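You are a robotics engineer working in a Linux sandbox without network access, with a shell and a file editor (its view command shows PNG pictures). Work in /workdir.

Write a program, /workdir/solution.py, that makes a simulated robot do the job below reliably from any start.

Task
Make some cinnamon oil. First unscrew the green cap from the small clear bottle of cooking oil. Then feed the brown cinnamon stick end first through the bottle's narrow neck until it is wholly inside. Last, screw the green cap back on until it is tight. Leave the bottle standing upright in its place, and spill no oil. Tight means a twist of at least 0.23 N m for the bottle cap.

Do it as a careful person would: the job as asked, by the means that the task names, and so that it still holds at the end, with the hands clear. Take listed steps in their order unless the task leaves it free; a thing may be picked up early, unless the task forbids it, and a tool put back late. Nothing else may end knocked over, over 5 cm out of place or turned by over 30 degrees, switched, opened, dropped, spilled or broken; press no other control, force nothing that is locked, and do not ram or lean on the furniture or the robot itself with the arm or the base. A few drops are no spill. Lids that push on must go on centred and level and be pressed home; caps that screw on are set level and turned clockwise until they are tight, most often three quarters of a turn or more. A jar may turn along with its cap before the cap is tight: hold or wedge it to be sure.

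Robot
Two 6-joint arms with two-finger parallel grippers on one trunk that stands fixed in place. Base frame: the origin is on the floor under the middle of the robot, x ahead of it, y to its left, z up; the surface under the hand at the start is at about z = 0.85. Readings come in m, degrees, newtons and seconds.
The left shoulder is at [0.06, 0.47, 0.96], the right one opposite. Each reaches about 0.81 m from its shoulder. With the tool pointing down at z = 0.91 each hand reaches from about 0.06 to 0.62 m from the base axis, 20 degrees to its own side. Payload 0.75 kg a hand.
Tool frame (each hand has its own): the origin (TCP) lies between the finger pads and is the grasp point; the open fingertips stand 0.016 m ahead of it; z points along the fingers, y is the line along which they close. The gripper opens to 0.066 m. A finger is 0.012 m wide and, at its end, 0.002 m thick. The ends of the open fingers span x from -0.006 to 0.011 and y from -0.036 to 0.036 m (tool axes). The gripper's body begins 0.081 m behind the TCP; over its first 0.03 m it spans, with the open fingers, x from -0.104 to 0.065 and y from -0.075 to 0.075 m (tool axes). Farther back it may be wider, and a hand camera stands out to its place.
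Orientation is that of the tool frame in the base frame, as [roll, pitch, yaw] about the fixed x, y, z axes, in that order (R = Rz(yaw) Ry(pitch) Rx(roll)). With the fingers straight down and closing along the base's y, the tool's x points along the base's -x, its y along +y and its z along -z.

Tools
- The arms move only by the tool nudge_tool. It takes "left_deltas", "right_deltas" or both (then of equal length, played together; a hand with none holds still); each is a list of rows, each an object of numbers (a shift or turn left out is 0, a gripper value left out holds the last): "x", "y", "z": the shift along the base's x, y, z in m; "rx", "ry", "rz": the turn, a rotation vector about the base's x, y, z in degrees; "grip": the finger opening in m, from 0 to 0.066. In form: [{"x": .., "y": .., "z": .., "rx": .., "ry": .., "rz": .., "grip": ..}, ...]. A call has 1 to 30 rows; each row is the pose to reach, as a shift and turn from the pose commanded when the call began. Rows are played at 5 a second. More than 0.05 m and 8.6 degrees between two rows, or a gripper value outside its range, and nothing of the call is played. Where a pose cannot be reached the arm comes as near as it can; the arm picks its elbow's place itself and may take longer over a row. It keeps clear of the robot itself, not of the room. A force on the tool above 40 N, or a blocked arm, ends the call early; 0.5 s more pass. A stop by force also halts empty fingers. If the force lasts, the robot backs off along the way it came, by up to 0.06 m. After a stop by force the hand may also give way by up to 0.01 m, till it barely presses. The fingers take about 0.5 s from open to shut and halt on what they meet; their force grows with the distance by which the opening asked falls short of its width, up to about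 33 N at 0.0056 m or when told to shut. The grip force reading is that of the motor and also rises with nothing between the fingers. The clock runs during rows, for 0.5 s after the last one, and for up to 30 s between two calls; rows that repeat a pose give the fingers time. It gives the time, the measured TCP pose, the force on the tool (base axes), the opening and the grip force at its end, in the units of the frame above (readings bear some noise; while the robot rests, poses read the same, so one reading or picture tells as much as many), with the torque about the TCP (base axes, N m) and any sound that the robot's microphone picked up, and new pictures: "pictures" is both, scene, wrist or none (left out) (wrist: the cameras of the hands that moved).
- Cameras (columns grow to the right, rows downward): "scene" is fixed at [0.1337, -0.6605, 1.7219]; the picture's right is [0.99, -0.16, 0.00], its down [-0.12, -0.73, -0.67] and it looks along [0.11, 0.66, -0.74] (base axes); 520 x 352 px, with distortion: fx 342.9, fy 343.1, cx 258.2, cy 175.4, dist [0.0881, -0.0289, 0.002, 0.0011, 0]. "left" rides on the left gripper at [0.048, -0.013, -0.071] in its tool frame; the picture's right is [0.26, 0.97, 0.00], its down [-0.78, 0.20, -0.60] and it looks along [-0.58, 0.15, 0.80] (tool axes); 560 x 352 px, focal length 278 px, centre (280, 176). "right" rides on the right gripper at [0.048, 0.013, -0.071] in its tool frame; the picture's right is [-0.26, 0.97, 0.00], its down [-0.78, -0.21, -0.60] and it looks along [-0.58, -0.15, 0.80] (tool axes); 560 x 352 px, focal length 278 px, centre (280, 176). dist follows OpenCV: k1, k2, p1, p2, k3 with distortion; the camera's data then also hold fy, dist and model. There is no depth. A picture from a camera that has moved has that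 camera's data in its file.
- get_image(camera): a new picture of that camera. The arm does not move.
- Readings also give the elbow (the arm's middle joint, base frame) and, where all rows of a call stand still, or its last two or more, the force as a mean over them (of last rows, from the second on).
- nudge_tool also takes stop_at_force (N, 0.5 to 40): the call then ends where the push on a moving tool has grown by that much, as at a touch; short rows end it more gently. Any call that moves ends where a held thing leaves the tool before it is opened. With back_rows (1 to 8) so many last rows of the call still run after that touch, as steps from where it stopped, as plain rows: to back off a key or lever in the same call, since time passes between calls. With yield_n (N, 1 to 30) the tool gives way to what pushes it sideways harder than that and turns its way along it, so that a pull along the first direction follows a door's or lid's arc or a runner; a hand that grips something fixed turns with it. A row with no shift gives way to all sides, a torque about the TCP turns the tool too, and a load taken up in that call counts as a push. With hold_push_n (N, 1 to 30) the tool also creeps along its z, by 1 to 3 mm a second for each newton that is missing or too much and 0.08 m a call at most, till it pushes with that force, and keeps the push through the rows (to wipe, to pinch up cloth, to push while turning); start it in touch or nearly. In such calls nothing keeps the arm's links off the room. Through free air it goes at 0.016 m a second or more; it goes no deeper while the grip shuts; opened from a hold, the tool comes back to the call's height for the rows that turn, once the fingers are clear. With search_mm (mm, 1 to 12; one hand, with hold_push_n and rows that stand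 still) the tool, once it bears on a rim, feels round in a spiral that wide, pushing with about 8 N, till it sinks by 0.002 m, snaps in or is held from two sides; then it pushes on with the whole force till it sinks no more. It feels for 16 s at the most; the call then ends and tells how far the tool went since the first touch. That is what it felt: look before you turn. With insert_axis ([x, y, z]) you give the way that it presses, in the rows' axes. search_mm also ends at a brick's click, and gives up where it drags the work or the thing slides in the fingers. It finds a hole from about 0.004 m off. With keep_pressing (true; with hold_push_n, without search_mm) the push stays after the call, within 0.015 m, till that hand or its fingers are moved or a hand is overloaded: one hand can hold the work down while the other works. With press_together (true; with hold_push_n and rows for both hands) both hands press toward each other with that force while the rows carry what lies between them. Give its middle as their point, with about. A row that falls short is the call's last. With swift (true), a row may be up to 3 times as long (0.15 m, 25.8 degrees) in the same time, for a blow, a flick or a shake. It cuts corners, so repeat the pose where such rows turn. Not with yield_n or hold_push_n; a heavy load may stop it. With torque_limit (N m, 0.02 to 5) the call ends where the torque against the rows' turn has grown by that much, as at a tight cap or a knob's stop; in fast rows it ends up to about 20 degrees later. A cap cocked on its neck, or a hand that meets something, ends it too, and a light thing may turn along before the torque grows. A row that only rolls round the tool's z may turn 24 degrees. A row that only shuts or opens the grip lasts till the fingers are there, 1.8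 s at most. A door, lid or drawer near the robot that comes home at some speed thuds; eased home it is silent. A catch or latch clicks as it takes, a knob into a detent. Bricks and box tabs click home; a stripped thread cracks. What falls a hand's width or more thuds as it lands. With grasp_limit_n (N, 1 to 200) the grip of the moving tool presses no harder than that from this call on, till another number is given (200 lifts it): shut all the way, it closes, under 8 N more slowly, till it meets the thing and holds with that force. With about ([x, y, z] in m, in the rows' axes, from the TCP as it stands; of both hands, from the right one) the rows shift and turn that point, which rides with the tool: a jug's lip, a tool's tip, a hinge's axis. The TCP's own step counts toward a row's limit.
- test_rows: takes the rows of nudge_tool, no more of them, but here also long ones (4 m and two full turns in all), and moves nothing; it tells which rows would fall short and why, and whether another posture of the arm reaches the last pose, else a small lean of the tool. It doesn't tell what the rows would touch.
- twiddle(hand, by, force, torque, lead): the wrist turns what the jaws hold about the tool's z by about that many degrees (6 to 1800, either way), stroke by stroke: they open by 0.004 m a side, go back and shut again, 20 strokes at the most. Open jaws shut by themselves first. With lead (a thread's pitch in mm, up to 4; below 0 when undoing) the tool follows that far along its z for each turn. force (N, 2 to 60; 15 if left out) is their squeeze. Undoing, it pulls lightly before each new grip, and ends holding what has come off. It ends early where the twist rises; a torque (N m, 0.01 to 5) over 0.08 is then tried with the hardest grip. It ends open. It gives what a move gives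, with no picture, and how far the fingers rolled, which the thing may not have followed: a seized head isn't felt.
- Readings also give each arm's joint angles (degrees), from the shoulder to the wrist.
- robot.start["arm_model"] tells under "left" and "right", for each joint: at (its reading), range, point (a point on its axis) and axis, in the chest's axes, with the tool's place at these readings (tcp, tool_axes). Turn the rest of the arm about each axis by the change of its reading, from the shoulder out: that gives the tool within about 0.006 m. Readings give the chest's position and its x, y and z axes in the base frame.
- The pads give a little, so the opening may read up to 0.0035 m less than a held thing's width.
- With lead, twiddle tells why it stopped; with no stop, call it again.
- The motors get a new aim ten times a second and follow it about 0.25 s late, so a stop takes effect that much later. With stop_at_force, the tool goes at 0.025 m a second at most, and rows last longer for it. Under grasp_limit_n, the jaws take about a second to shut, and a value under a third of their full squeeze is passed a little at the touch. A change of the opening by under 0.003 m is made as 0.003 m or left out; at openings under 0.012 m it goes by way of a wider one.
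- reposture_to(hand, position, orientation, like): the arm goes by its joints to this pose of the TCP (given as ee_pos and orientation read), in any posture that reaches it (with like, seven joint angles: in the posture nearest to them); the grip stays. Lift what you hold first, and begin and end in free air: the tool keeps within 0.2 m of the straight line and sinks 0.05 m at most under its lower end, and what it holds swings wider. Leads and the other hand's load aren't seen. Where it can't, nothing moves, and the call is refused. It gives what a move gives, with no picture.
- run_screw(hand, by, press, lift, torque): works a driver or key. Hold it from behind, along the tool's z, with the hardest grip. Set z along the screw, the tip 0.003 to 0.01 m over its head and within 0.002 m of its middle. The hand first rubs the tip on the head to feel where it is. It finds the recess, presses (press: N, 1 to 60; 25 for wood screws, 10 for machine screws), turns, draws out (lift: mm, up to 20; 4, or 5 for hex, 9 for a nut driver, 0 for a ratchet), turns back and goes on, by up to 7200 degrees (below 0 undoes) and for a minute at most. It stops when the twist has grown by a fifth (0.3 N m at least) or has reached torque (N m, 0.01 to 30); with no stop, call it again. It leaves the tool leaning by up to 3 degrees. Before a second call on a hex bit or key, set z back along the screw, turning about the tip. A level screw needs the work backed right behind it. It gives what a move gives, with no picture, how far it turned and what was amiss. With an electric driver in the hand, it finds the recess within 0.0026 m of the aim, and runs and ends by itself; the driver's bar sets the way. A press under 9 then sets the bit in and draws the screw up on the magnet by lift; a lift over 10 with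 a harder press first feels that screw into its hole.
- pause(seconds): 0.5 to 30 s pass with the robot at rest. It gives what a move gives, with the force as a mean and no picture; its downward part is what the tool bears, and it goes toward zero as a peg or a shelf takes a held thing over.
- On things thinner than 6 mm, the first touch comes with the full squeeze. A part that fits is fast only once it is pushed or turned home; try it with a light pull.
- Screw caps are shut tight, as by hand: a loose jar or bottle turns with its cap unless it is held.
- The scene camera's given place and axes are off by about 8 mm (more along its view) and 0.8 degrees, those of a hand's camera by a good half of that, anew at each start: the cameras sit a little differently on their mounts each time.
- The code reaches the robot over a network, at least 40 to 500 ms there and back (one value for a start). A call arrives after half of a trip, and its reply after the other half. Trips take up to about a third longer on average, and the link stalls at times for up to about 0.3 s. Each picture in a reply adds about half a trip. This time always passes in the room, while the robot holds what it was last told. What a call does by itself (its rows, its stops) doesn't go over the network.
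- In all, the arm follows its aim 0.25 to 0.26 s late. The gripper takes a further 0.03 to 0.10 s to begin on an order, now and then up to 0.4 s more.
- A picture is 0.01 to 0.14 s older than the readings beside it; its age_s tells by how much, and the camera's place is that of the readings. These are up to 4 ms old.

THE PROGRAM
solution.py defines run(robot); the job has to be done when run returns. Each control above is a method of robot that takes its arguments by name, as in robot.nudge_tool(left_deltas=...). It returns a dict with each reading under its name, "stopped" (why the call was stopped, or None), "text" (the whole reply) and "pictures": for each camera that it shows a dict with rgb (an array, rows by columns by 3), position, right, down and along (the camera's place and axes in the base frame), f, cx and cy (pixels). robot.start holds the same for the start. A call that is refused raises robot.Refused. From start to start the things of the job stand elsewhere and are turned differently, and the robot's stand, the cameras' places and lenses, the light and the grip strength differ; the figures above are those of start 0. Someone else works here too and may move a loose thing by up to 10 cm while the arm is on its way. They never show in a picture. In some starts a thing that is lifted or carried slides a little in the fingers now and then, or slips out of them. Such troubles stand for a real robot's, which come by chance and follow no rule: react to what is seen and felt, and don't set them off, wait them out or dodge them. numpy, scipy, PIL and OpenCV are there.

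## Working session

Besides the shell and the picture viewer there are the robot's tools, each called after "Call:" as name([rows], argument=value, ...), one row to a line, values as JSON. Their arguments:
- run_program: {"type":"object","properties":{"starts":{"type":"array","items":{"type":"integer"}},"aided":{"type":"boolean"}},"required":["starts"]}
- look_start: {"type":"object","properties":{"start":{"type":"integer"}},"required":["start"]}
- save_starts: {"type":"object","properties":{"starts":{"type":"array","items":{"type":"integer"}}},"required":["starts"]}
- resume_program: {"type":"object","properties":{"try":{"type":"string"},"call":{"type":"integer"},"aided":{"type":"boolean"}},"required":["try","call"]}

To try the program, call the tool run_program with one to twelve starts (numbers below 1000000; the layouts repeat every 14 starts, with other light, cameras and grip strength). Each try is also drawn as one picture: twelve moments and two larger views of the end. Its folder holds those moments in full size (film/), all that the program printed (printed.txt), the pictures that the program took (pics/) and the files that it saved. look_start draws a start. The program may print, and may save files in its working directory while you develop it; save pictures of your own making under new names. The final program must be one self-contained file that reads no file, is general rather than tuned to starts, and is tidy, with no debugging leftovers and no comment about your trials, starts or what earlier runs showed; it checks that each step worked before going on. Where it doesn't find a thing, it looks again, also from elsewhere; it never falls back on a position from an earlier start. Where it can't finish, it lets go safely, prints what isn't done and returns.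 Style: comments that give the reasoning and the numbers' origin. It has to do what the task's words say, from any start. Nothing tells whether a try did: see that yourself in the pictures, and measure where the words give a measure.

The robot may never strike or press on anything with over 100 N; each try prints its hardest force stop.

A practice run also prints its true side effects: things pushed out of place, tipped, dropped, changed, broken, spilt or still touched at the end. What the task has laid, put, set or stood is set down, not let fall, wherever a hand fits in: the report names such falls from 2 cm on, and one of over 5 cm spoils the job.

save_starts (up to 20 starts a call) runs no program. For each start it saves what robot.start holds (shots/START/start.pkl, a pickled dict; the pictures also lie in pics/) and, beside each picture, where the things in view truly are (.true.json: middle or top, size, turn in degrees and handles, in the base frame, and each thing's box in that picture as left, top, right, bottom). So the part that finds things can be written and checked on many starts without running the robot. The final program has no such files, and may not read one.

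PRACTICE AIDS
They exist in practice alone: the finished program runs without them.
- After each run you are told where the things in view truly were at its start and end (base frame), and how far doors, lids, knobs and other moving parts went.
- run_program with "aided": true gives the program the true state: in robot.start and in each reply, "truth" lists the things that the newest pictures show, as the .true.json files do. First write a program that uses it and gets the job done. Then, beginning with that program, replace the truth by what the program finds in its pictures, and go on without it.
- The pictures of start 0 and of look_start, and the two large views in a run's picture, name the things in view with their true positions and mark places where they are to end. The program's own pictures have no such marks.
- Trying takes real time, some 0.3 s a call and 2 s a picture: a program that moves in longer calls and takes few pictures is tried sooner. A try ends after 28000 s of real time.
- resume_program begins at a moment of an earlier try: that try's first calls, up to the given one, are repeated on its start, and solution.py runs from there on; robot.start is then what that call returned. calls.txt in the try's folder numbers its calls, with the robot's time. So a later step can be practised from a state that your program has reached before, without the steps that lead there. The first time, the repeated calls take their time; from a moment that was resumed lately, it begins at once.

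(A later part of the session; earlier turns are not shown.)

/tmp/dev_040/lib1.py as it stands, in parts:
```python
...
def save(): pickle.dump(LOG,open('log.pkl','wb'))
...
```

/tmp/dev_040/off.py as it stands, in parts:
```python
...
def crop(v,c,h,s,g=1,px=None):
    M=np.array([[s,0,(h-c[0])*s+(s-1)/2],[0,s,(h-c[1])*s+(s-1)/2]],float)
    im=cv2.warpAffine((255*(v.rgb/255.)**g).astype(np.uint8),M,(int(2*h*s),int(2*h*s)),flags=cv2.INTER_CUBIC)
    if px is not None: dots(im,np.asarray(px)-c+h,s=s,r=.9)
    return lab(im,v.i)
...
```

View /tmp/m_last.png

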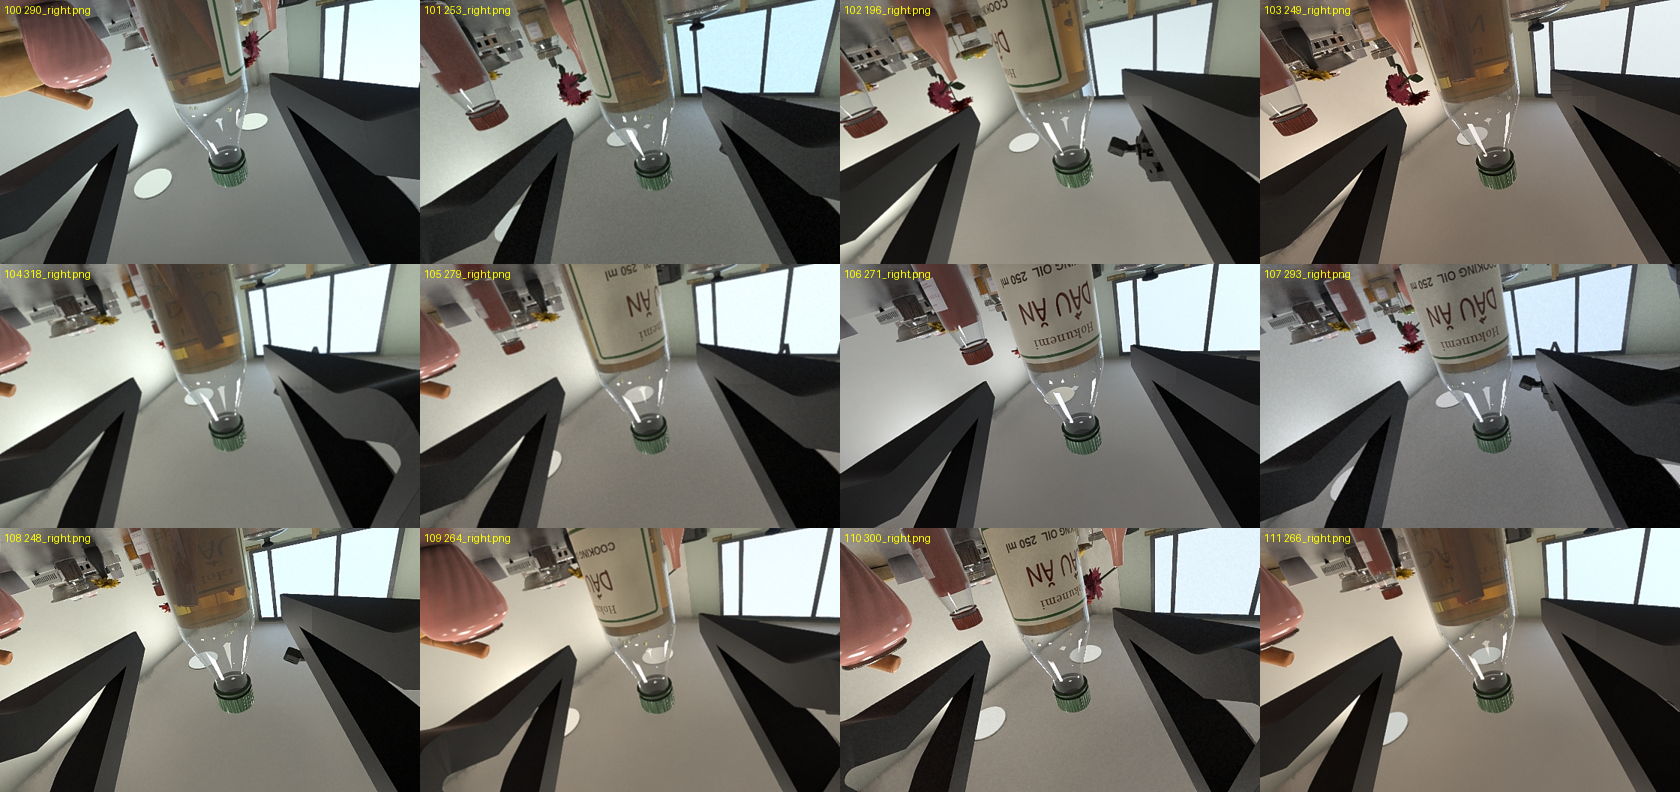

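```bash
cd /workdir; python3 - <<'E'
import glob,os
from PIL import Image, ImageDraw
S=[102,105,106,107,109,110]
M=Image.new('RGB',(640*3,400*2))
for i,s in enumerate(S):
    im=Image.open(f'runs/040_start{s}/film.png').convert('RGB').crop((0,600,640,1000))
    ImageDraw.Draw(im).text((30,4),f'{s}',fill=(255,255,0))
    M.paste(im,((i%3)*640,(i//3)*400))
M.save('/tmp/m_end.png')
for s in S:
    print(s,[os.path.basename(p) for p in sorted(glob.glob(f'runs/040_start{s}/pics/*.png'))])
E
```

```text
102 ['000_left.png', '000_right.png', '000_scene.png', '001_left.png', '002_left.png', '003_right.png', '005_right.png', '006_scene.png', '008_right.png', '011_right.png', '013_right.png', '016_right.png', '018_right.png', '021_right.png', '024_right.png', '026_left.png', '029_left.png', '031_left.png', '034_left.png', '036_left.png', '039_left.png', '041_right.png', '049_left.png', '054_left.png', '057_left.png', '059_left.png', '069_left.png', '077_right.png', '078_scene.png', '081_right.png', '084_right.png', '086_right.png', '089_right.png', '099_left.png', '101_left.png', '104_left.png', '106_left.png', '116_left.png', '124_right.png', '125_right.png', '128_left.png', '130_left.png', '132_left.png', '134_left.png', '137_left.png', '139_left.png', '141_left.png', '147_right.png', '154_left.png', '158_left.png', '161_left.png', '196_right.png']
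105 ['000_left.png', '000_right.png', '000_scene.png', '001_left.png', '002_left.png', '003_right.png', '004_right.png', '006_scene.png', '008_right.png', '010_right.png', '013_right.png', '016_right.png', '018_right.png', '021_right.png', '025_right.png', '029_right.png', '032_right.png', '036_right.png', '039_right.png', '041_right.png', '044_right.png', '057_right.png', '059_left.png', '062_left.png', '064_left.png', '067_left.png', '069_left.png', '072_left.png', '073_right.png', '081_left.png', '084_left.png', '087_left.png', '097_left.png', '105_right.png', '106_scene.png', '109_right.png', '111_right.png', '114_right.png', '116_right.png', '127_left.png', '129_left.png', '133_left.png', '135_left.png', '141_left.png', '149_right.png', '152_right.png', '155_left.png', '157_left.png', '159_left.png', '161_left.png', '169_right.png', '176_left.png', '179_left.png', '182_left.png', '218_right.png', '222_right.png', '225_right.png', '227_right.png', '229_right.png', '231_right.png', '243_right.png', '247_right.png', '249_right.png', '252_right.png', '259_right.png', '262_right.png', '265_right.png', '267_right.png', '269_right.png', '279_right.png']
106 ['000_left.png', '000_right.png', '000_scene.png', '001_left.png', '002_left.png', '003_right.png', '004_right.png', '006_scene.png', '008_right.png', '011_right.png', '013_right.png', '016_right.png', '019_right.png', '021_right.png', '028_right.png', '033_right.png', '037_right.png', '040_right.png', '042_right.png', '045_right.png', '057_right.png', '060_left.png', '062_left.png', '065_left.png', '067_left.png', '070_left.png', '072_left.png', '078_right.png', '084_left.png', '088_left.png', '091_left.png', '093_left.png', '095_left.png', '105_left.png', '113_right.png', '114_scene.png', '116_right.png', '118_right.png',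 '120_right.png', '123_right.png', '134_left.png', '136_left.png', '140_left.png', '142_left.png', '146_left.png', '155_right.png', '157_right.png', '159_left.png', '161_left.png', '164_left.png', '166_left.png', '168_left.png', '170_left.png', '173_left.png', '175_left.png', '177_left.png', '179_left.png', '185_right.png', '189_right.png', '196_left.png', '199_left.png', '202_left.png', '204_left.png', '206_left.png', '208_left.png', '243_right.png', '249_right.png', '252_right.png', '255_right.png', '257_right.png', '259_right.png', '271_right.png']
107 ['000_left.png', '000_right.png', '000_scene.png', '001_left.png', '002_left.png', '003_right.png', '004_right.png', '006_scene.png', '008_right.png', '011_right.png', '013_right.png', '016_right.png', '020_right.png', '022_right.png', '027_right.png', '030_right.png', '035_right.png', '039_right.png', '042_right.png', '045_right.png', '049_right.png', '051_right.png', '054_right.png', '067_right.png', '070_left.png', '072_left.png', '075_left.png', '077_left.png', '080_left.png', '082_left.png', '085_right.png', '091_left.png', '096_left.png', '099_left.png', '102_left.png', '104_left.png', '106_left.png', '109_left.png', '111_left.png', '120_left.png', '126_right.png', '127_scene.png', '130_right.png', '132_right.png', '135_right.png', '137_right.png', '148_left.png', '150_left.png', '156_left.png', '158_left.png', '167_left.png', '175_right.png', '176_right.png', '178_left.png', '180_left.png', '183_left.png', '185_left.png', '187_left.png', '189_left.png', '191_left.png', '194_left.png', '196_left.png', '198_left.png', '206_right.png', '213_left.png', '217_left.png', '219_left.png', '221_left.png', '223_left.png', '260_right.png', '266_right.png', '269_right.png', '271_right.png', '273_right.png', '275_right.png', '278_right.png',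 '280_right.png', '293_right.png']
109 ['000_left.png', '000_right.png', '000_scene.png', '001_left.png', '002_left.png', '003_right.png', '004_right.png', '006_scene.png', '008_right.png', '011_right.png', '013_right.png', '016_right.png', '018_right.png', '021_right.png', '027_right.png', '032_right.png', '036_right.png', '040_right.png', '043_right.png', '045_right.png', '048_right.png', '063_right.png', '066_left.png', '068_left.png', '071_left.png', '073_left.png', '076_left.png', '078_left.png', '083_right.png', '089_left.png', '094_left.png', '096_left.png', '099_left.png', '101_left.png', '111_left.png', '118_right.png', '119_scene.png', '122_right.png', '124_right.png', '126_right.png', '129_right.png', '143_left.png', '145_left.png', '150_left.png', '152_left.png', '157_left.png', '165_right.png', '166_right.png', '168_left.png', '170_left.png', '173_left.png', '175_left.png', '181_right.png', '188_left.png', '193_left.png', '195_left.png', '198_left.png', '233_right.png', '236_right.png', '239_right.png', '241_right.png', '244_right.png', '246_right.png', '249_right.png', '251_right.png', '264_right.png']
110 ['000_left.png', '000_right.png', '000_scene.png', '001_left.png', '002_left.png', '003_right.png', '004_right.png', '006_scene.png', '008_right.png', '010_right.png', '013_right.png', '016_right.png', '018_right.png', '021_right.png', '026_right.png', '032_right.png', '036_right.png', '039_right.png', '041_right.png', '044_right.png', '046_right.png', '049_right.png', '062_right.png', '064_left.png', '067_left.png', '069_left.png', '072_left.png', '074_left.png', '077_left.png', '079_right.png', '084_left.png', '088_left.png', '091_left.png', '093_left.png', '102_left.png', '108_right.png', '109_scene.png', '111_right.png', '113_right.png', '115_right.png',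 '118_right.png', '131_right.png', '132_scene.png', '134_right.png', '136_right.png', '138_right.png', '141_right.png', '151_right.png', '152_scene.png', '154_right.png', '156_right.png', '158_right.png', '160_right.png', '172_left.png', '174_left.png', '177_left.png', '179_left.png', '183_left.png', '191_right.png', '192_right.png', '195_left.png', '197_left.png', '199_left.png', '201_left.png', '207_right.png', '209_right.png', '217_left.png', '220_left.png', '222_left.png', '224_left.png', '226_left.png', '229_left.png', '231_left.png', '233_left.png', '269_right.png', '273_right.png', '276_right.png', '279_right.png', '283_right.png', '285_right.png', '287_right.png', '289_right.png', '300_right.png']
```

View /tmp/m_end.png

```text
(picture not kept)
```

```bash
cd /workdir; sed -n 1,520p solution.py
```

```text
"""Cinnamon oil: unscrew the bottle's cap, feed the stick in through the neck, screw the cap on tight.

The neck leaves the stick 4 mm of play and the cap 1 mm, while the readings and the cameras' mounts are
off by more than that. So each hand's camera is first calibrated on its own fingers, each arm on the
standing cap, and every fine move is steered by pictures.

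The right hand carries the bottle to a spot that both hands reach well, and holds it while the left one
unscrews the cap. The left hand keeps the cap, and its camera guides the stick that the right hand lowers
into the neck. Then it sets the cap on and turns it until the twist has built up, and the right hand
stands the bottle back where it was.

Lengths are in metres, angles in degrees, places in the base frame unless said otherwise.
"""
import warnings
from contextlib import suppress
from itertools import chain, product

import cv2
import numpy as np
from scipy.ndimage import map_coordinates
from scipy.optimize import least_squares
from scipy.spatial.distance import cdist
from scipy.spatial.transform import Rotation

# Sizes of the things, measured with the calibrated hand cameras.
COUNTER = 0.850                 # height of the work top
STAND = 0.833                   # and of the robot's stand, which adjoins it
BOTTLE_R = 0.027
CAP_R, CAP_H = 0.0157, 0.016
CAP_Z = COUNTER + 0.173         # middle of the shut cap on the standing bottle
MOUTH_Z = COUNTER + 0.178
PITCH = 0.0044                  # the cap rises 3.3 mm over the three quarter turn of its thread
RING_R, RING_Z = 0.0144, COUNTER + 0.1615       # middle line of the tamper ring
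STICK_L, STICK_W, STICK_H = 0.085, 0.014, 0.011
OPEN = 0.066                    # the gripper's full opening
UP = np.array([0.0, 0.0, 1.0])


class Trouble(Exception):
    """Something did not work."""


class Refusal(Trouble):
    """The robot would not make a move."""


# ---------------------------------------------------------------- geometry

def unit(v):
    v = np.asarray(v, float)
    return v / np.linalg.norm(v, axis=-1, keepdims=True)


def turn(vector):
    """Rotation matrix of a rotation vector in degrees."""
    return Rotation.from_rotvec(np.asarray(vector, float), degrees=True).as_matrix()


def turn_of(R):
    """Rotation vector, in degrees, of a rotation matrix."""
    return Rotation.from_matrix(R).as_rotvec(degrees=True)


def angle(a, b):
    return float(np.degrees(np.arccos(np.clip(unit(a) @ unit(b), -1, 1))))


def swing(a, b):
    """The smallest rotation that takes direction a to direction b."""
    axis = np.cross(unit(a), unit(b))
    return turn(axis / max(np.linalg.norm(axis), 1e-9) * angle(a, b))


def flat(heading):
    return np.array([np.cos(np.radians(heading)), np.sin(np.radians(heading)), 0.0])


def heading_of(v):
    return float(np.degrees(np.arctan2(v[1], v[0])))


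def at_height(p, z):
    return np.array([p[0], p[1], z])


def tool(heading, pitch, roll=0.0):
    """Tool axes: fingers along `heading`, `pitch` degrees below level. At roll 0
    they close level and the camera hangs below (or behind) them."""
    z = flat(heading) * np.cos(np.radians(pitch)) - UP * np.sin(np.radians(pitch))
    y = flat(heading + 90)
    return np.column_stack([np.cross(y, z), y, z]) @ turn([0, 0, roll])


def across(axis):
    """Two unit vectors square to `axis` and to each other."""
    a = unit(np.cross(axis, np.eye(3)[np.argmin(np.abs(axis))]))
    return np.array([a, np.cross(axis, a)])


# ---------------------------------------------------------------- pictures

class View:
    """A picture together with the best known pose of its camera."""

    def __init__(self, picture, origin=None, axes=None):
        self.rgb = np.asarray(picture["rgb"])
        self.origin = np.array(picture["position"], float) if origin is None else origin
        self.axes = (np.column_stack([picture[k] for k in ("right", "down", "along")])
                     if axes is None else axes)
        self.focal = np.array([picture["f"], picture.get("fy", picture["f"])], float)
        # Pixel centres lie at whole array indices, half a pixel short of the given centre.
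        self.centre = np.array([picture["cx"], picture["cy"]], float) - 0.5
        self.dist = np.array(picture.get("dist", np.zeros(5)), float)

    def local(self, points):
        return (np.asarray(points) - self.origin) @ self.axes

    def project(self, points):
        c = self.local(points)
        xy = c[..., :2] / np.maximum(c[..., 2:], 1e-3)
        if self.dist.any():
            k1, k2, p1, p2, k3 = self.dist
            x, y = xy[..., 0], xy[..., 1]
            r2 = x * x + y * y
            radial = 1 + r2 * (k1 + r2 * (k2 + r2 * k3))
            xy = np.stack([x * radial + 2 * p1 * x * y + p2 * (r2 + 2 * x * x),
                           y * radial + p1 * (r2 + 2 * y * y) + 2 * p2 * x * y], -1)
        return self.centre + self.focal * xy

    def ray(self, pixels):
        xy = (np.asarray(pixels, float) - self.centre) / self.focal
        if self.dist.any():
            xy = cv2.undistortPoints(xy.reshape(-1, 1, 2), np.eye(3), self.dist).reshape(xy.shape)
        return unit(np.concatenate([xy, np.ones_like(xy[..., :1])], -1) @ self.axes.T)

    def on_level(self, pixels, z):
        """Where the pixels' rays meet the level plane at height z."""
        d = self.ray(pixels)
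        return self.origin + d * (z - self.origin[2]) / np.minimum(d[..., 2:], -1e-3)

    def inside(self, pixels, margin=2):
        size = np.array(self.rgb.shape[1::-1])
        return np.all((pixels >= margin) & (pixels <= size - 1 - margin), axis=-1)

    def pixels_per_m(self, point):
        return self.focal[0] / max(self.local(point)[2], 1e-3)

    def smooth(self, sigma=0.7):
        return cv2.GaussianBlur(self.rgb.astype(np.float32), (0, 0), sigma)


def sample(image, pixels):
    return map_coordinates(image, [pixels[..., 1], pixels[..., 0]], order=1, mode="nearest")


def find_peaks(measure, pixels, normals, reach):
    """Along each normal, the place within `reach` pixels where `measure` is greatest,
    to a fraction of a pixel, and how great it is there."""
    steps = np.arange(-reach, reach + 0.01, 0.25)
    value = measure(pixels[:, None] + normals[:, None] * steps[None, :, None], normals[:, None])
    peak = value.max(1)
    near = np.abs(steps - steps[value.argmax(1)][:, None]) < 2
    weight = np.maximum(value - 0.5 * peak[:, None], 0) * near
    offset = (weight * steps).sum(1) / np.maximum(weight.sum(1), 1e-9)
    return pixels + normals * offset[:, None], peak


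def find_edges(image, pixels, normals, reach):
    """Where `image` rises most steeply along each normal, and by how much."""
    def rise(at, n):
        return sample(image, at + 0.75 * n) - sample(image, at - 0.75 * n)
    return find_peaks(rise, pixels, normals, reach)


def normals_of(view, points, tangents):
    """The points' pixels, and the normals there of the curves along `tangents`."""
    pixels = view.project(points)
    along = unit(view.project(points + 1e-4 * tangents) - pixels)
    return pixels, np.column_stack([along[:, 1], -along[:, 0]])


def softened(gaps, scale):
    """Misfits whose squares grow only slowly beyond `scale` (Cauchy), so that stray edges count little."""
    return np.sign(gaps) * scale * np.sqrt(np.log1p((gaps / scale) ** 2))


def blobs(mask, least):
    """Pixel coordinates of each connected patch of at least `least` pixels."""
    count, labels, stats, _ = cv2.connectedComponentsWithStats(mask.astype(np.uint8))
    return [np.argwhere(labels == i)[:, ::-1].astype(float)
            for i in range(1, count) if stats[i, cv2.CC_STAT_AREA] >= least]


# ---- the fingers: they tell how a hand's camera really sits on its mount

def finger_outline(opening):
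    """Points on the three straight edges by which each finger stands out against the
    counter (tool frame), their tangents, and the finger's side. The figures are the
    fingers' measured shape, good to 0.1 pixel."""
    points, tangents, sides = [], [], []
    for side in (-1, 1):
        y = side * (opening / 2 - 0.00013)
        for start, way, lengths in (
                ([-0.0007, y, 0.016], [1, 0, 0], np.linspace(0.0012, 0.0088, 8)),
                ([-0.0007, y, 0.016], [0.323, -side * 0.081, 1], -np.linspace(0.002, 0.035, 16)),
                ([0.0093, y + side * 0.00175, 0.016], [0.2, side * 0.436, -1], np.linspace(0.002, 0.028, 16))):
            points.append(np.array(start) + np.outer(lengths, way))
            tangents += [unit(way)] * len(lengths)
            sides += [side] * len(lengths)
    return np.vstack(points), np.array(tangents), np.array(sides)[:, None]


def fit_mount(pictures, origin, axes):
    """The camera's true place and axes in the tool frame, from pictures of the empty
    fingers [(picture, opening)], and the share of edge points that agree with it."""
    def view_at(picture, error):
        return View(picture, origin + error[:3], turn(error[3:]) @ axes)

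    greys = [View(picture).smooth().mean(2) + 10 for picture, _ in pictures]
    # The mount is up to 15 mm off: try every shift, scoring dark inside and light outside.
    steps = np.arange(-0.018, 0.0181, 0.0012)
    shifts = np.stack(np.meshgrid(steps, steps, steps), -1).reshape(-1, 3)
    score = 0
    for (picture, opening), grey in zip(pictures, greys):
        points, tangents, sides = (a[::2] for a in finger_outline(opening))
        view = view_at(picture, np.zeros(6))
        out = 3 * sides * normals_of(view, points, tangents)[1]
        pixels, shade = view.project(points - shifts[:, None]), np.log(grey)
        score = score + np.clip(sample(shade, pixels + out) - sample(shade, pixels - out), -0.4, 0.4).mean(1)
    error = np.r_[shifts[np.argmax(score)], 0, 0, 0]
    for reach in (6, 4, 2, 2):
        seen = []
        for (picture, opening), grey in zip(pictures, greys):
            points, tangents, sides = finger_outline(opening)
            pixels, normals = normals_of(view_at(picture, error), points, tangents)
            edges, rise = find_edges(grey, pixels, normals * sides, reach)
            seen.append((picture, points[rise > 8], edges[rise > 8], normals[rise > 8]))

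        def misfit(e):
            gaps = [((view_at(picture, e).project(points) - edges) * normals).sum(1) / 0.4
                    for picture, points, edges, normals in seen]
            return np.concatenate(gaps + [e[:3] / 0.006, e[3:] / 0.2])
        fit = least_squares(misfit, error, x_scale="jac", loss="cauchy", f_scale=1.5)
        error = fit.x
    agree = np.sum(np.abs(fit.fun[:-6]) < 2.5) / (len(points) * len(pictures))
    return origin + error[:3], turn(error[3:]) @ axes, agree


# ---- the green cap

def greenness(rgb):
    """Rises from 0 on greys in proportion to the green in a pixel, glare or not."""
    return rgb[..., 1] - 0.5 * (rgb[..., 0] + rgb[..., 2])


def green_mask(view, level=0.13):
    rgb = view.smooth(0.8)
    return (rgb[..., 1] - np.maximum(rgb[..., 0], rgb[..., 2])) / (rgb[..., 1] + 20) > level


def cap_outline(eye, centre, axis=UP):
    """Points on the outline of the cap's green outside as seen from `eye`, their
    tangents, and which of them lie on the rim of its open side."""
    a, b = across(axis)
    phi = np.linspace(0, 2 * np.pi, 72, endpoint=False)[:, None]
    out, round_ = a * np.cos(phi) + b * np.sin(phi), b * np.cos(phi) - a * np.sin(phi)
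    facing, parts = out @ (eye - centre) > CAP_R, []
    for end in (1, -1):
        edge = facing != (end * (eye - centre) @ axis > CAP_H / 2)
        parts.append((centre + CAP_R * out[edge] + end * CAP_H / 2 * axis, round_[edge], np.full(edge.sum(), end < 0)))
    x, y = (eye - centre) @ a, (eye - centre) @ b
    if np.hypot(x, y) > CAP_R:
        for side in (-1, 1):
            phi = np.arctan2(y, x) + side * np.arccos(CAP_R / np.hypot(x, y))
            wall = centre + CAP_R * (a * np.cos(phi) + b * np.sin(phi))
            points = wall + np.outer(np.linspace(-0.4, 0.4, 8) * CAP_H, axis)
            parts.append((points, np.tile(axis, (8, 1)), np.zeros(8, bool)))
    return [np.concatenate(p) for p in zip(*parts)]


def outward(view, centre, axis):
    """As cap_outline, with the outline's outward normals in the picture for its tangents."""
    points, tangents, rim = cap_outline(view.origin, centre, axis)
    pixels, normals = normals_of(view, points, tangents)
    return points, normals * np.sign(((pixels - pixels.mean(0)) * normals).sum(1))[:, None], rim


def fit_cap(view, centre, axis=None, play=0.05):
    """Moves the cap's outline onto the picture's green edges, by about `play` at most up or down. Gives its
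    middle, its axis and the share of the outline that lies on such an edge. With a guess of the `axis` it is
    free to tilt; else it is level on the bottle, where the green tamper ring blurs its lower rim."""
    image, start = -greenness(view.smooth()), centre
    axis, sway, rim_weight = (UP, 1e-3, 0.2) if axis is None else (axis, 20.0, 1.0)
    for reach in (6, 6, 4, 3, 2, 2):
        points, normals, rim = outward(view, centre, axis)
        pixels = view.project(points)
        edges, rise = find_edges(image, pixels, normals, reach)
        weights = np.where(rim, rim_weight, 1.0)
        used = weights * (rise > 2.5) * view.inside(pixels, reach + 1)

        def gaps(x):
            moved = centre + x[:3] + (points - centre) @ turn(x[3:] * sway @ across(axis)).T
            return ((view.project(moved) - edges) * normals).sum(1)

        def misfit(x):
            return np.r_[softened(gaps(x) * used, reach / 4), x[:3] / 0.05, x[3:], (centre + x[:3] - start)[2] / play]
        x = least_squares(misfit, np.zeros(5), x_scale=[1e-3, 1e-3, 1e-3, 0.1, 0.1]).x
        share = np.sum(used * (np.abs(gaps(x)) < 1.2)) / weights.sum()
        centre, axis = centre + x[:3], turn(x[3:] * sway @ across(axis)) @ axis
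    return centre, axis, share


def caps_in(view):
    """Middles of the upright caps that a hand camera's picture shows whole, clearest first.
    Lit from above the cap is a strong green; its wall alone is dull and streaked with glints."""
    found = []
    for level in (0.13, 0.07, 0.045):
        mask = cv2.morphologyEx(green_mask(view, level).astype(np.uint8), cv2.MORPH_CLOSE, np.ones((3, 3)))
        for blob in blobs(mask, 120):
            hull = cv2.moments(cv2.convexHull(blob.astype(np.float32)))
            if not view.inside(blob).all() or len(blob) < 0.6 * hull["m00"] or hull["m00"] < 100:
                continue        # cut off, or hollow like the bare tamper ring
            # Its apparent size gives its distance.
            way, distance = view.ray(np.array([hull["m10"], hull["m01"]]) / hull["m00"]), 0.15
            for _ in range(3):
                outline = view.project(cap_outline(view.origin, view.origin + distance * way)[0])
                distance *= np.sqrt(cv2.contourArea(cv2.convexHull(outline.astype(np.float32))) / hull["m00"])
            if 0.05 < distance < 0.6:
                found.append(fit_cap(view, view.origin + distance * way))
    return [centre for centre, _, share in sorted(found, key=lambda f: -f[2]) if share > 0.55]


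def on_counter(p):
    """Whether p is over the part of the counter that the hands can work on."""
    return 0.12 < p[0] < 0.70 and -0.50 < p[1] < 0.55


def cap_spots(view, z):
    """Places where the picture may show the cap with its middle at height z, likeliest first."""
    green, found = greenness(view.smooth()), []
    for blob in blobs(green_mask(view, 0.11), 12):
        centre = view.on_level(blob.mean(0), z)
        if on_counter(centre):
            outline = view.project(cap_outline(view.origin, centre)[0])
            size = len(blob) / cv2.contourArea(cv2.convexHull(outline.astype(np.float32)))
            if 0.3 < size < 2.2:
                # The cap's mirror image in the steel is far paler than the cap.
                found.append((np.mean(sample(green, blob)) * min(size, 1 / size) ** 0.5, centre))
    return [centre for _, centre in sorted(found, key=lambda f: -f[0])]


def fallen_cap(view):
    """The middle and axis of the fallen cap in a close, slanting view; or None. If it lies flat,
    the axis points to its closed side. If it lies on its side, that cannot be told."""
    green, fits = greenness(view.smooth()), []
    steps = np.arange(-0.018, 0.0181, 0.0012)
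    shifts = np.stack(np.meshgrid(steps, steps, [0.0]), -1).reshape(-1, 3)
    rests = [(UP, top + CAP_H / 2) for top in (COUNTER, STAND)]
    rests += [(flat(heading), COUNTER + CAP_R) for heading in range(0, 180, 15)]
    for spot in cap_spots(view, COUNTER + CAP_H / 2)[:2]:
        for axis, z in rests:
            centre = view.on_level(view.project(spot), z)
            points, normals, _ = outward(view, centre, axis)
            pixels = view.project(points + shifts[:, None])
            score = np.clip(sample(green, pixels - 2 * normals) - sample(green, pixels + 2 * normals), 0, 12).mean(1)
            fits.append((score.max(), centre + shifts[np.argmax(score)], axis))
    if not fits:
        return None
    _, centre, axis = max(fits, key=lambda fit: fit[0])
    fitted, tilted, share = fit_cap(view, centre, None if axis[2] else axis, play=0.002)
    if share < 0.55:
        return None
    if not axis[2]:
        return fitted, unit(at_height(tilted, 0))
    # The open side has a lit rim, and the inner wall beyond it is less than half as bright.
    out = np.array([flat(heading_of(centre - view.origin) + aside) for aside in range(-40, 41, 5)])
    rim, within = (np.median(sample(view.smooth(0.5).mean(2), view.project(fitted + CAP_H / 2 * UP + radius * out)))
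                   for radius in (CAP_R - 0.0013, CAP_R - 0.005))
    return fitted, UP if within > 0.7 * rim else -UP


# ---- the gripped bottle: its label, the oil's level and its shoulder tell whether it slides

def wall_pixels(view, middle):
    """A grid on the near side of the bottle, in rows from below the fingers up to the neck."""
    out = np.array([flat(heading_of(view.origin - middle) + aside) for aside in range(-60, 61, 3)])
    return view.project(middle + BOTTLE_R * out + np.arange(-0.04, 0.08, 0.0007)[:, None, None] * UP)


def likeness(before, now, pixels):
    """How well the edges on that grid match in two pictures: over 0.6 where only the
    room behind the bottle has changed, under 0.15 once it has slid by 3 mm."""
    old, new = (np.tanh(np.diff(sample(np.log(view.smooth().mean(2) + 20), pixels), axis=0) / 0.05).ravel()
                for view in (before, now))
    return unit(old) @ unit(new)


# ---- the green tamper ring: it stays on the clear neck and marks the open mouth

def find_ring(view, near, within, play=0.002, least=0.5):
    """The middle of the ring, sought up to `within` from `near` at the standing bottle's height
    and then let move up or down by about `play`; None if less than the share `least` of it shows."""
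    # From below it is no longer green but black against the ceiling, with four times the contrast.
    image = greenness(view.smooth()) if view.origin[2] > RING_Z else -view.smooth().mean(2) / 4
    phi = np.linspace(0, 2 * np.pi, 40, endpoint=False)
    out = np.column_stack([np.cos(phi), np.sin(phi), 0 * phi])
    tangents = np.cross(UP, out)
    # The far half shows only faintly through the neck, and a held cap may hide it.
    weights = np.where(out @ unit(at_height(view.origin - near, 0)) > -0.2, 1.0, 0.3)
    width = 0.003 * view.pixels_per_m(at_height(near, RING_Z)) + 0.5

    def ridge(at, n):
        return sample(image, at) - np.maximum(sample(image, at + width * n), sample(image, at - width * n))

    steps = np.arange(-within, within, 0.0012)
    centres = at_height(near, RING_Z) + np.stack(np.meshgrid(steps, steps, [0.0]), -1).reshape(-1, 3)
    centres = centres[view.inside(view.project(centres), 6)]
    if not len(centres):
        return None
    normals = normals_of(view, at_height(near, RING_Z) + RING_R * out, tangents)[1]
    score = np.clip(ridge(view.project(centres[:, None] + RING_R * out[::2]), normals[::2]), -4, 14) @ weights[::2]
    centre = centres[np.argmax(score)]
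    for reach in (4, 3, 2, 2):
        points = centre + RING_R * out
        pixels, normals = normals_of(view, points, tangents)
        ridges, height = find_peaks(ridge, pixels, normals, reach)
        used = weights * (height > 4) * view.inside(pixels, reach + 1)

        def gaps(d):
            return ((view.project(points + d) - ridges) * normals).sum(1)

        def misfit(d):
            return np.r_[softened(gaps(d) * used, 0.7), d / 0.05, (centre[2] + d[2] - RING_Z) / play]
        shift = least_squares(misfit, np.zeros(3), x_scale=1e-3).x
        share = np.sum(used * (np.abs(gaps(shift)) < 1.2)) / weights.sum()
        centre = centre + shift
    return centre if share > least else None


# ---- the cinnamon stick

def redness(rgb):
    """About 0.35 on cinnamon, down to 0.13 under glare; under 0.1 on the steel."""
    return (rgb[..., 0] - rgb[..., 1]) / (rgb[..., 0] + 20)


def hue(rgb):
    """Where green lies between blue (0) and red (1), whatever the brightness: 0.25 to 0.35
    on cinnamon, under 0.2 on pink and red things, over 0.4 on the oil and on pale wood."""
    return (rgb[..., 1] - rgb[..., 2]) / np.maximum(rgb[..., 0] - rgb[..., 2], 1)


def stick_at(view, middle, way, level=0.13):
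    """Whether most of the stick's expected middle line, give or take half
    its width, is brown, and browner than what lies to either side."""
    line = middle + np.linspace(-0.035, 0.035, 15)[:, None, None] * way
    aside = np.outer([-1.4, -0.5, -0.25, 0, 0.25, 0.5, 1.4], STICK_W * unit(np.cross(middle - view.origin, way)))
    red = sample(redness(view.smooth()), view.project(line + aside))
    return np.mean(red[:, 1:-1].max(1) > np.maximum(level, red[:, [0, -1]].max(1) + level / 2)) > 0.7


def sticks_in(view, hung=None):
    """Sticks that the picture may show on the counter, likeliest first: (middle, direction).
    One can stand on end only if it has dropped so, near the place where it `hung` upright."""
    rgb, found = view.smooth(0.6), []
    for level in (0.30, 0.21, 0.13):      # glare pales the stick; its mirror image widens it
        for blob in blobs(redness(rgb) > level, 15):
            if not view.inside(blob).all() or view.ray(blob)[:, 2].max() > -0.2:
                continue
            points = view.on_level(blob, COUNTER + STICK_H / 2)
            spread, ways = np.linalg.eigh(np.cov(points[:, :2].T))
            way, middle, width = at_height(ways[:, 1], 0), points.mean(0), np.sqrt(12 * max(spread[0], 0))
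            way *= np.sign(way @ (middle - view.origin)) or 1
            off_colour = abs(hue(rgb[blob[:, 1].astype(int), blob[:, 0].astype(int)].mean(0)) - 0.31) / 0.04
            if not 0.005 < width < 0.034 or off_colour > 4:
                continue
            # The far end shows crisply by its top rim; the near one is hollow and runs into its mirror image.
            far, near = ((view.on_level(blob, COUNTER + STICK_H) - middle) @ way).max(), ((points - middle) @ way).min()
            doubt = np.hypot((far - near - STICK_L) / 0.007, off_colour) + max(0, width - 0.018) / 0.004
            if doubt < 4:
                found.append((doubt, middle + (far - STICK_L / 2) * way, way))
            # One that stands on end looks like one that points away from the camera: the far end is its top.
            top = view.on_level(blob, COUNTER + STICK_L)
            middle = top[top @ way > (top @ way).max() - STICK_W].mean(0) - STICK_L / 2 * UP
            if hung is not None and np.linalg.norm((middle - hung)[:2]) < 0.18 and stick_at(view, middle, UP, 0.22):
                found.append((4 + off_colour, middle, UP))
    found = [f[1:] for f in sorted(found, key=lambda f: f[0]) if on_counter(f[1])]
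    return [f for i, f in enumerate(found) if all(np.linalg.norm(f[0] - g[0]) > 0.03 for g in found[:i])]


def confirmed(stick, view):
    """The stick's middle and direction, bettered by a second picture; None if that doesn't show it there.
    Glare on an end shifts a find by up to 10 mm along the stick."""
    for middle, way in sticks_in(view, stick[0]):
        if np.linalg.norm(middle - stick[0]) < 0.015 and abs(way @ stick[1]) > 0.98:
            return (middle + stick[0]) / 2, way
    return None


def hanging_stick(view, grip, tip):
    """Two pixels on the middle line of the stick that is expected to run from `grip` (just
    clear of the fingers) to `tip`; the second is its free end. None if it isn't seen."""
    rgb = view.smooth(0.6)
    image = np.clip(redness(rgb), 0, 0.3) * np.exp(-((hue(rgb) - 0.31) / 0.16) ** 2)
    top, end = view.project(np.array([grip, tip]))
    scale, length = view.pixels_per_m(tip), np.linalg.norm(end - top)
    half = (STICK_W + STICK_H) / 4 * scale

    def contrast(at, n):
        return (sample(image, at + 0.45 * half * n) + sample(image, at - 0.45 * half * n)
                - sample(image, at + 1.6 * half * n) - sample(image, at - 1.6 * half * n)) / 2

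    # It may have swung or slid in the fingers: try lines up to 40 degrees and 15 mm off.
    swung = np.arctan2(*(end - top)[::-1]) + np.radians(np.arange(-40, 41, 2.0))
    ways = np.column_stack([np.cos(swung), np.sin(swung)])[:, None, None]
    normals = ways[..., ::-1] * [1, -1]
    lines = (top + normals * np.arange(-0.015 * scale, 0.015 * scale)[:, None, None]
             + ways * np.linspace(0, 0.75 * length, 16)[:, None])
    score = contrast(lines, normals).mean(2)
    i, j = np.unravel_index(np.argmax(score), score.shape)
```

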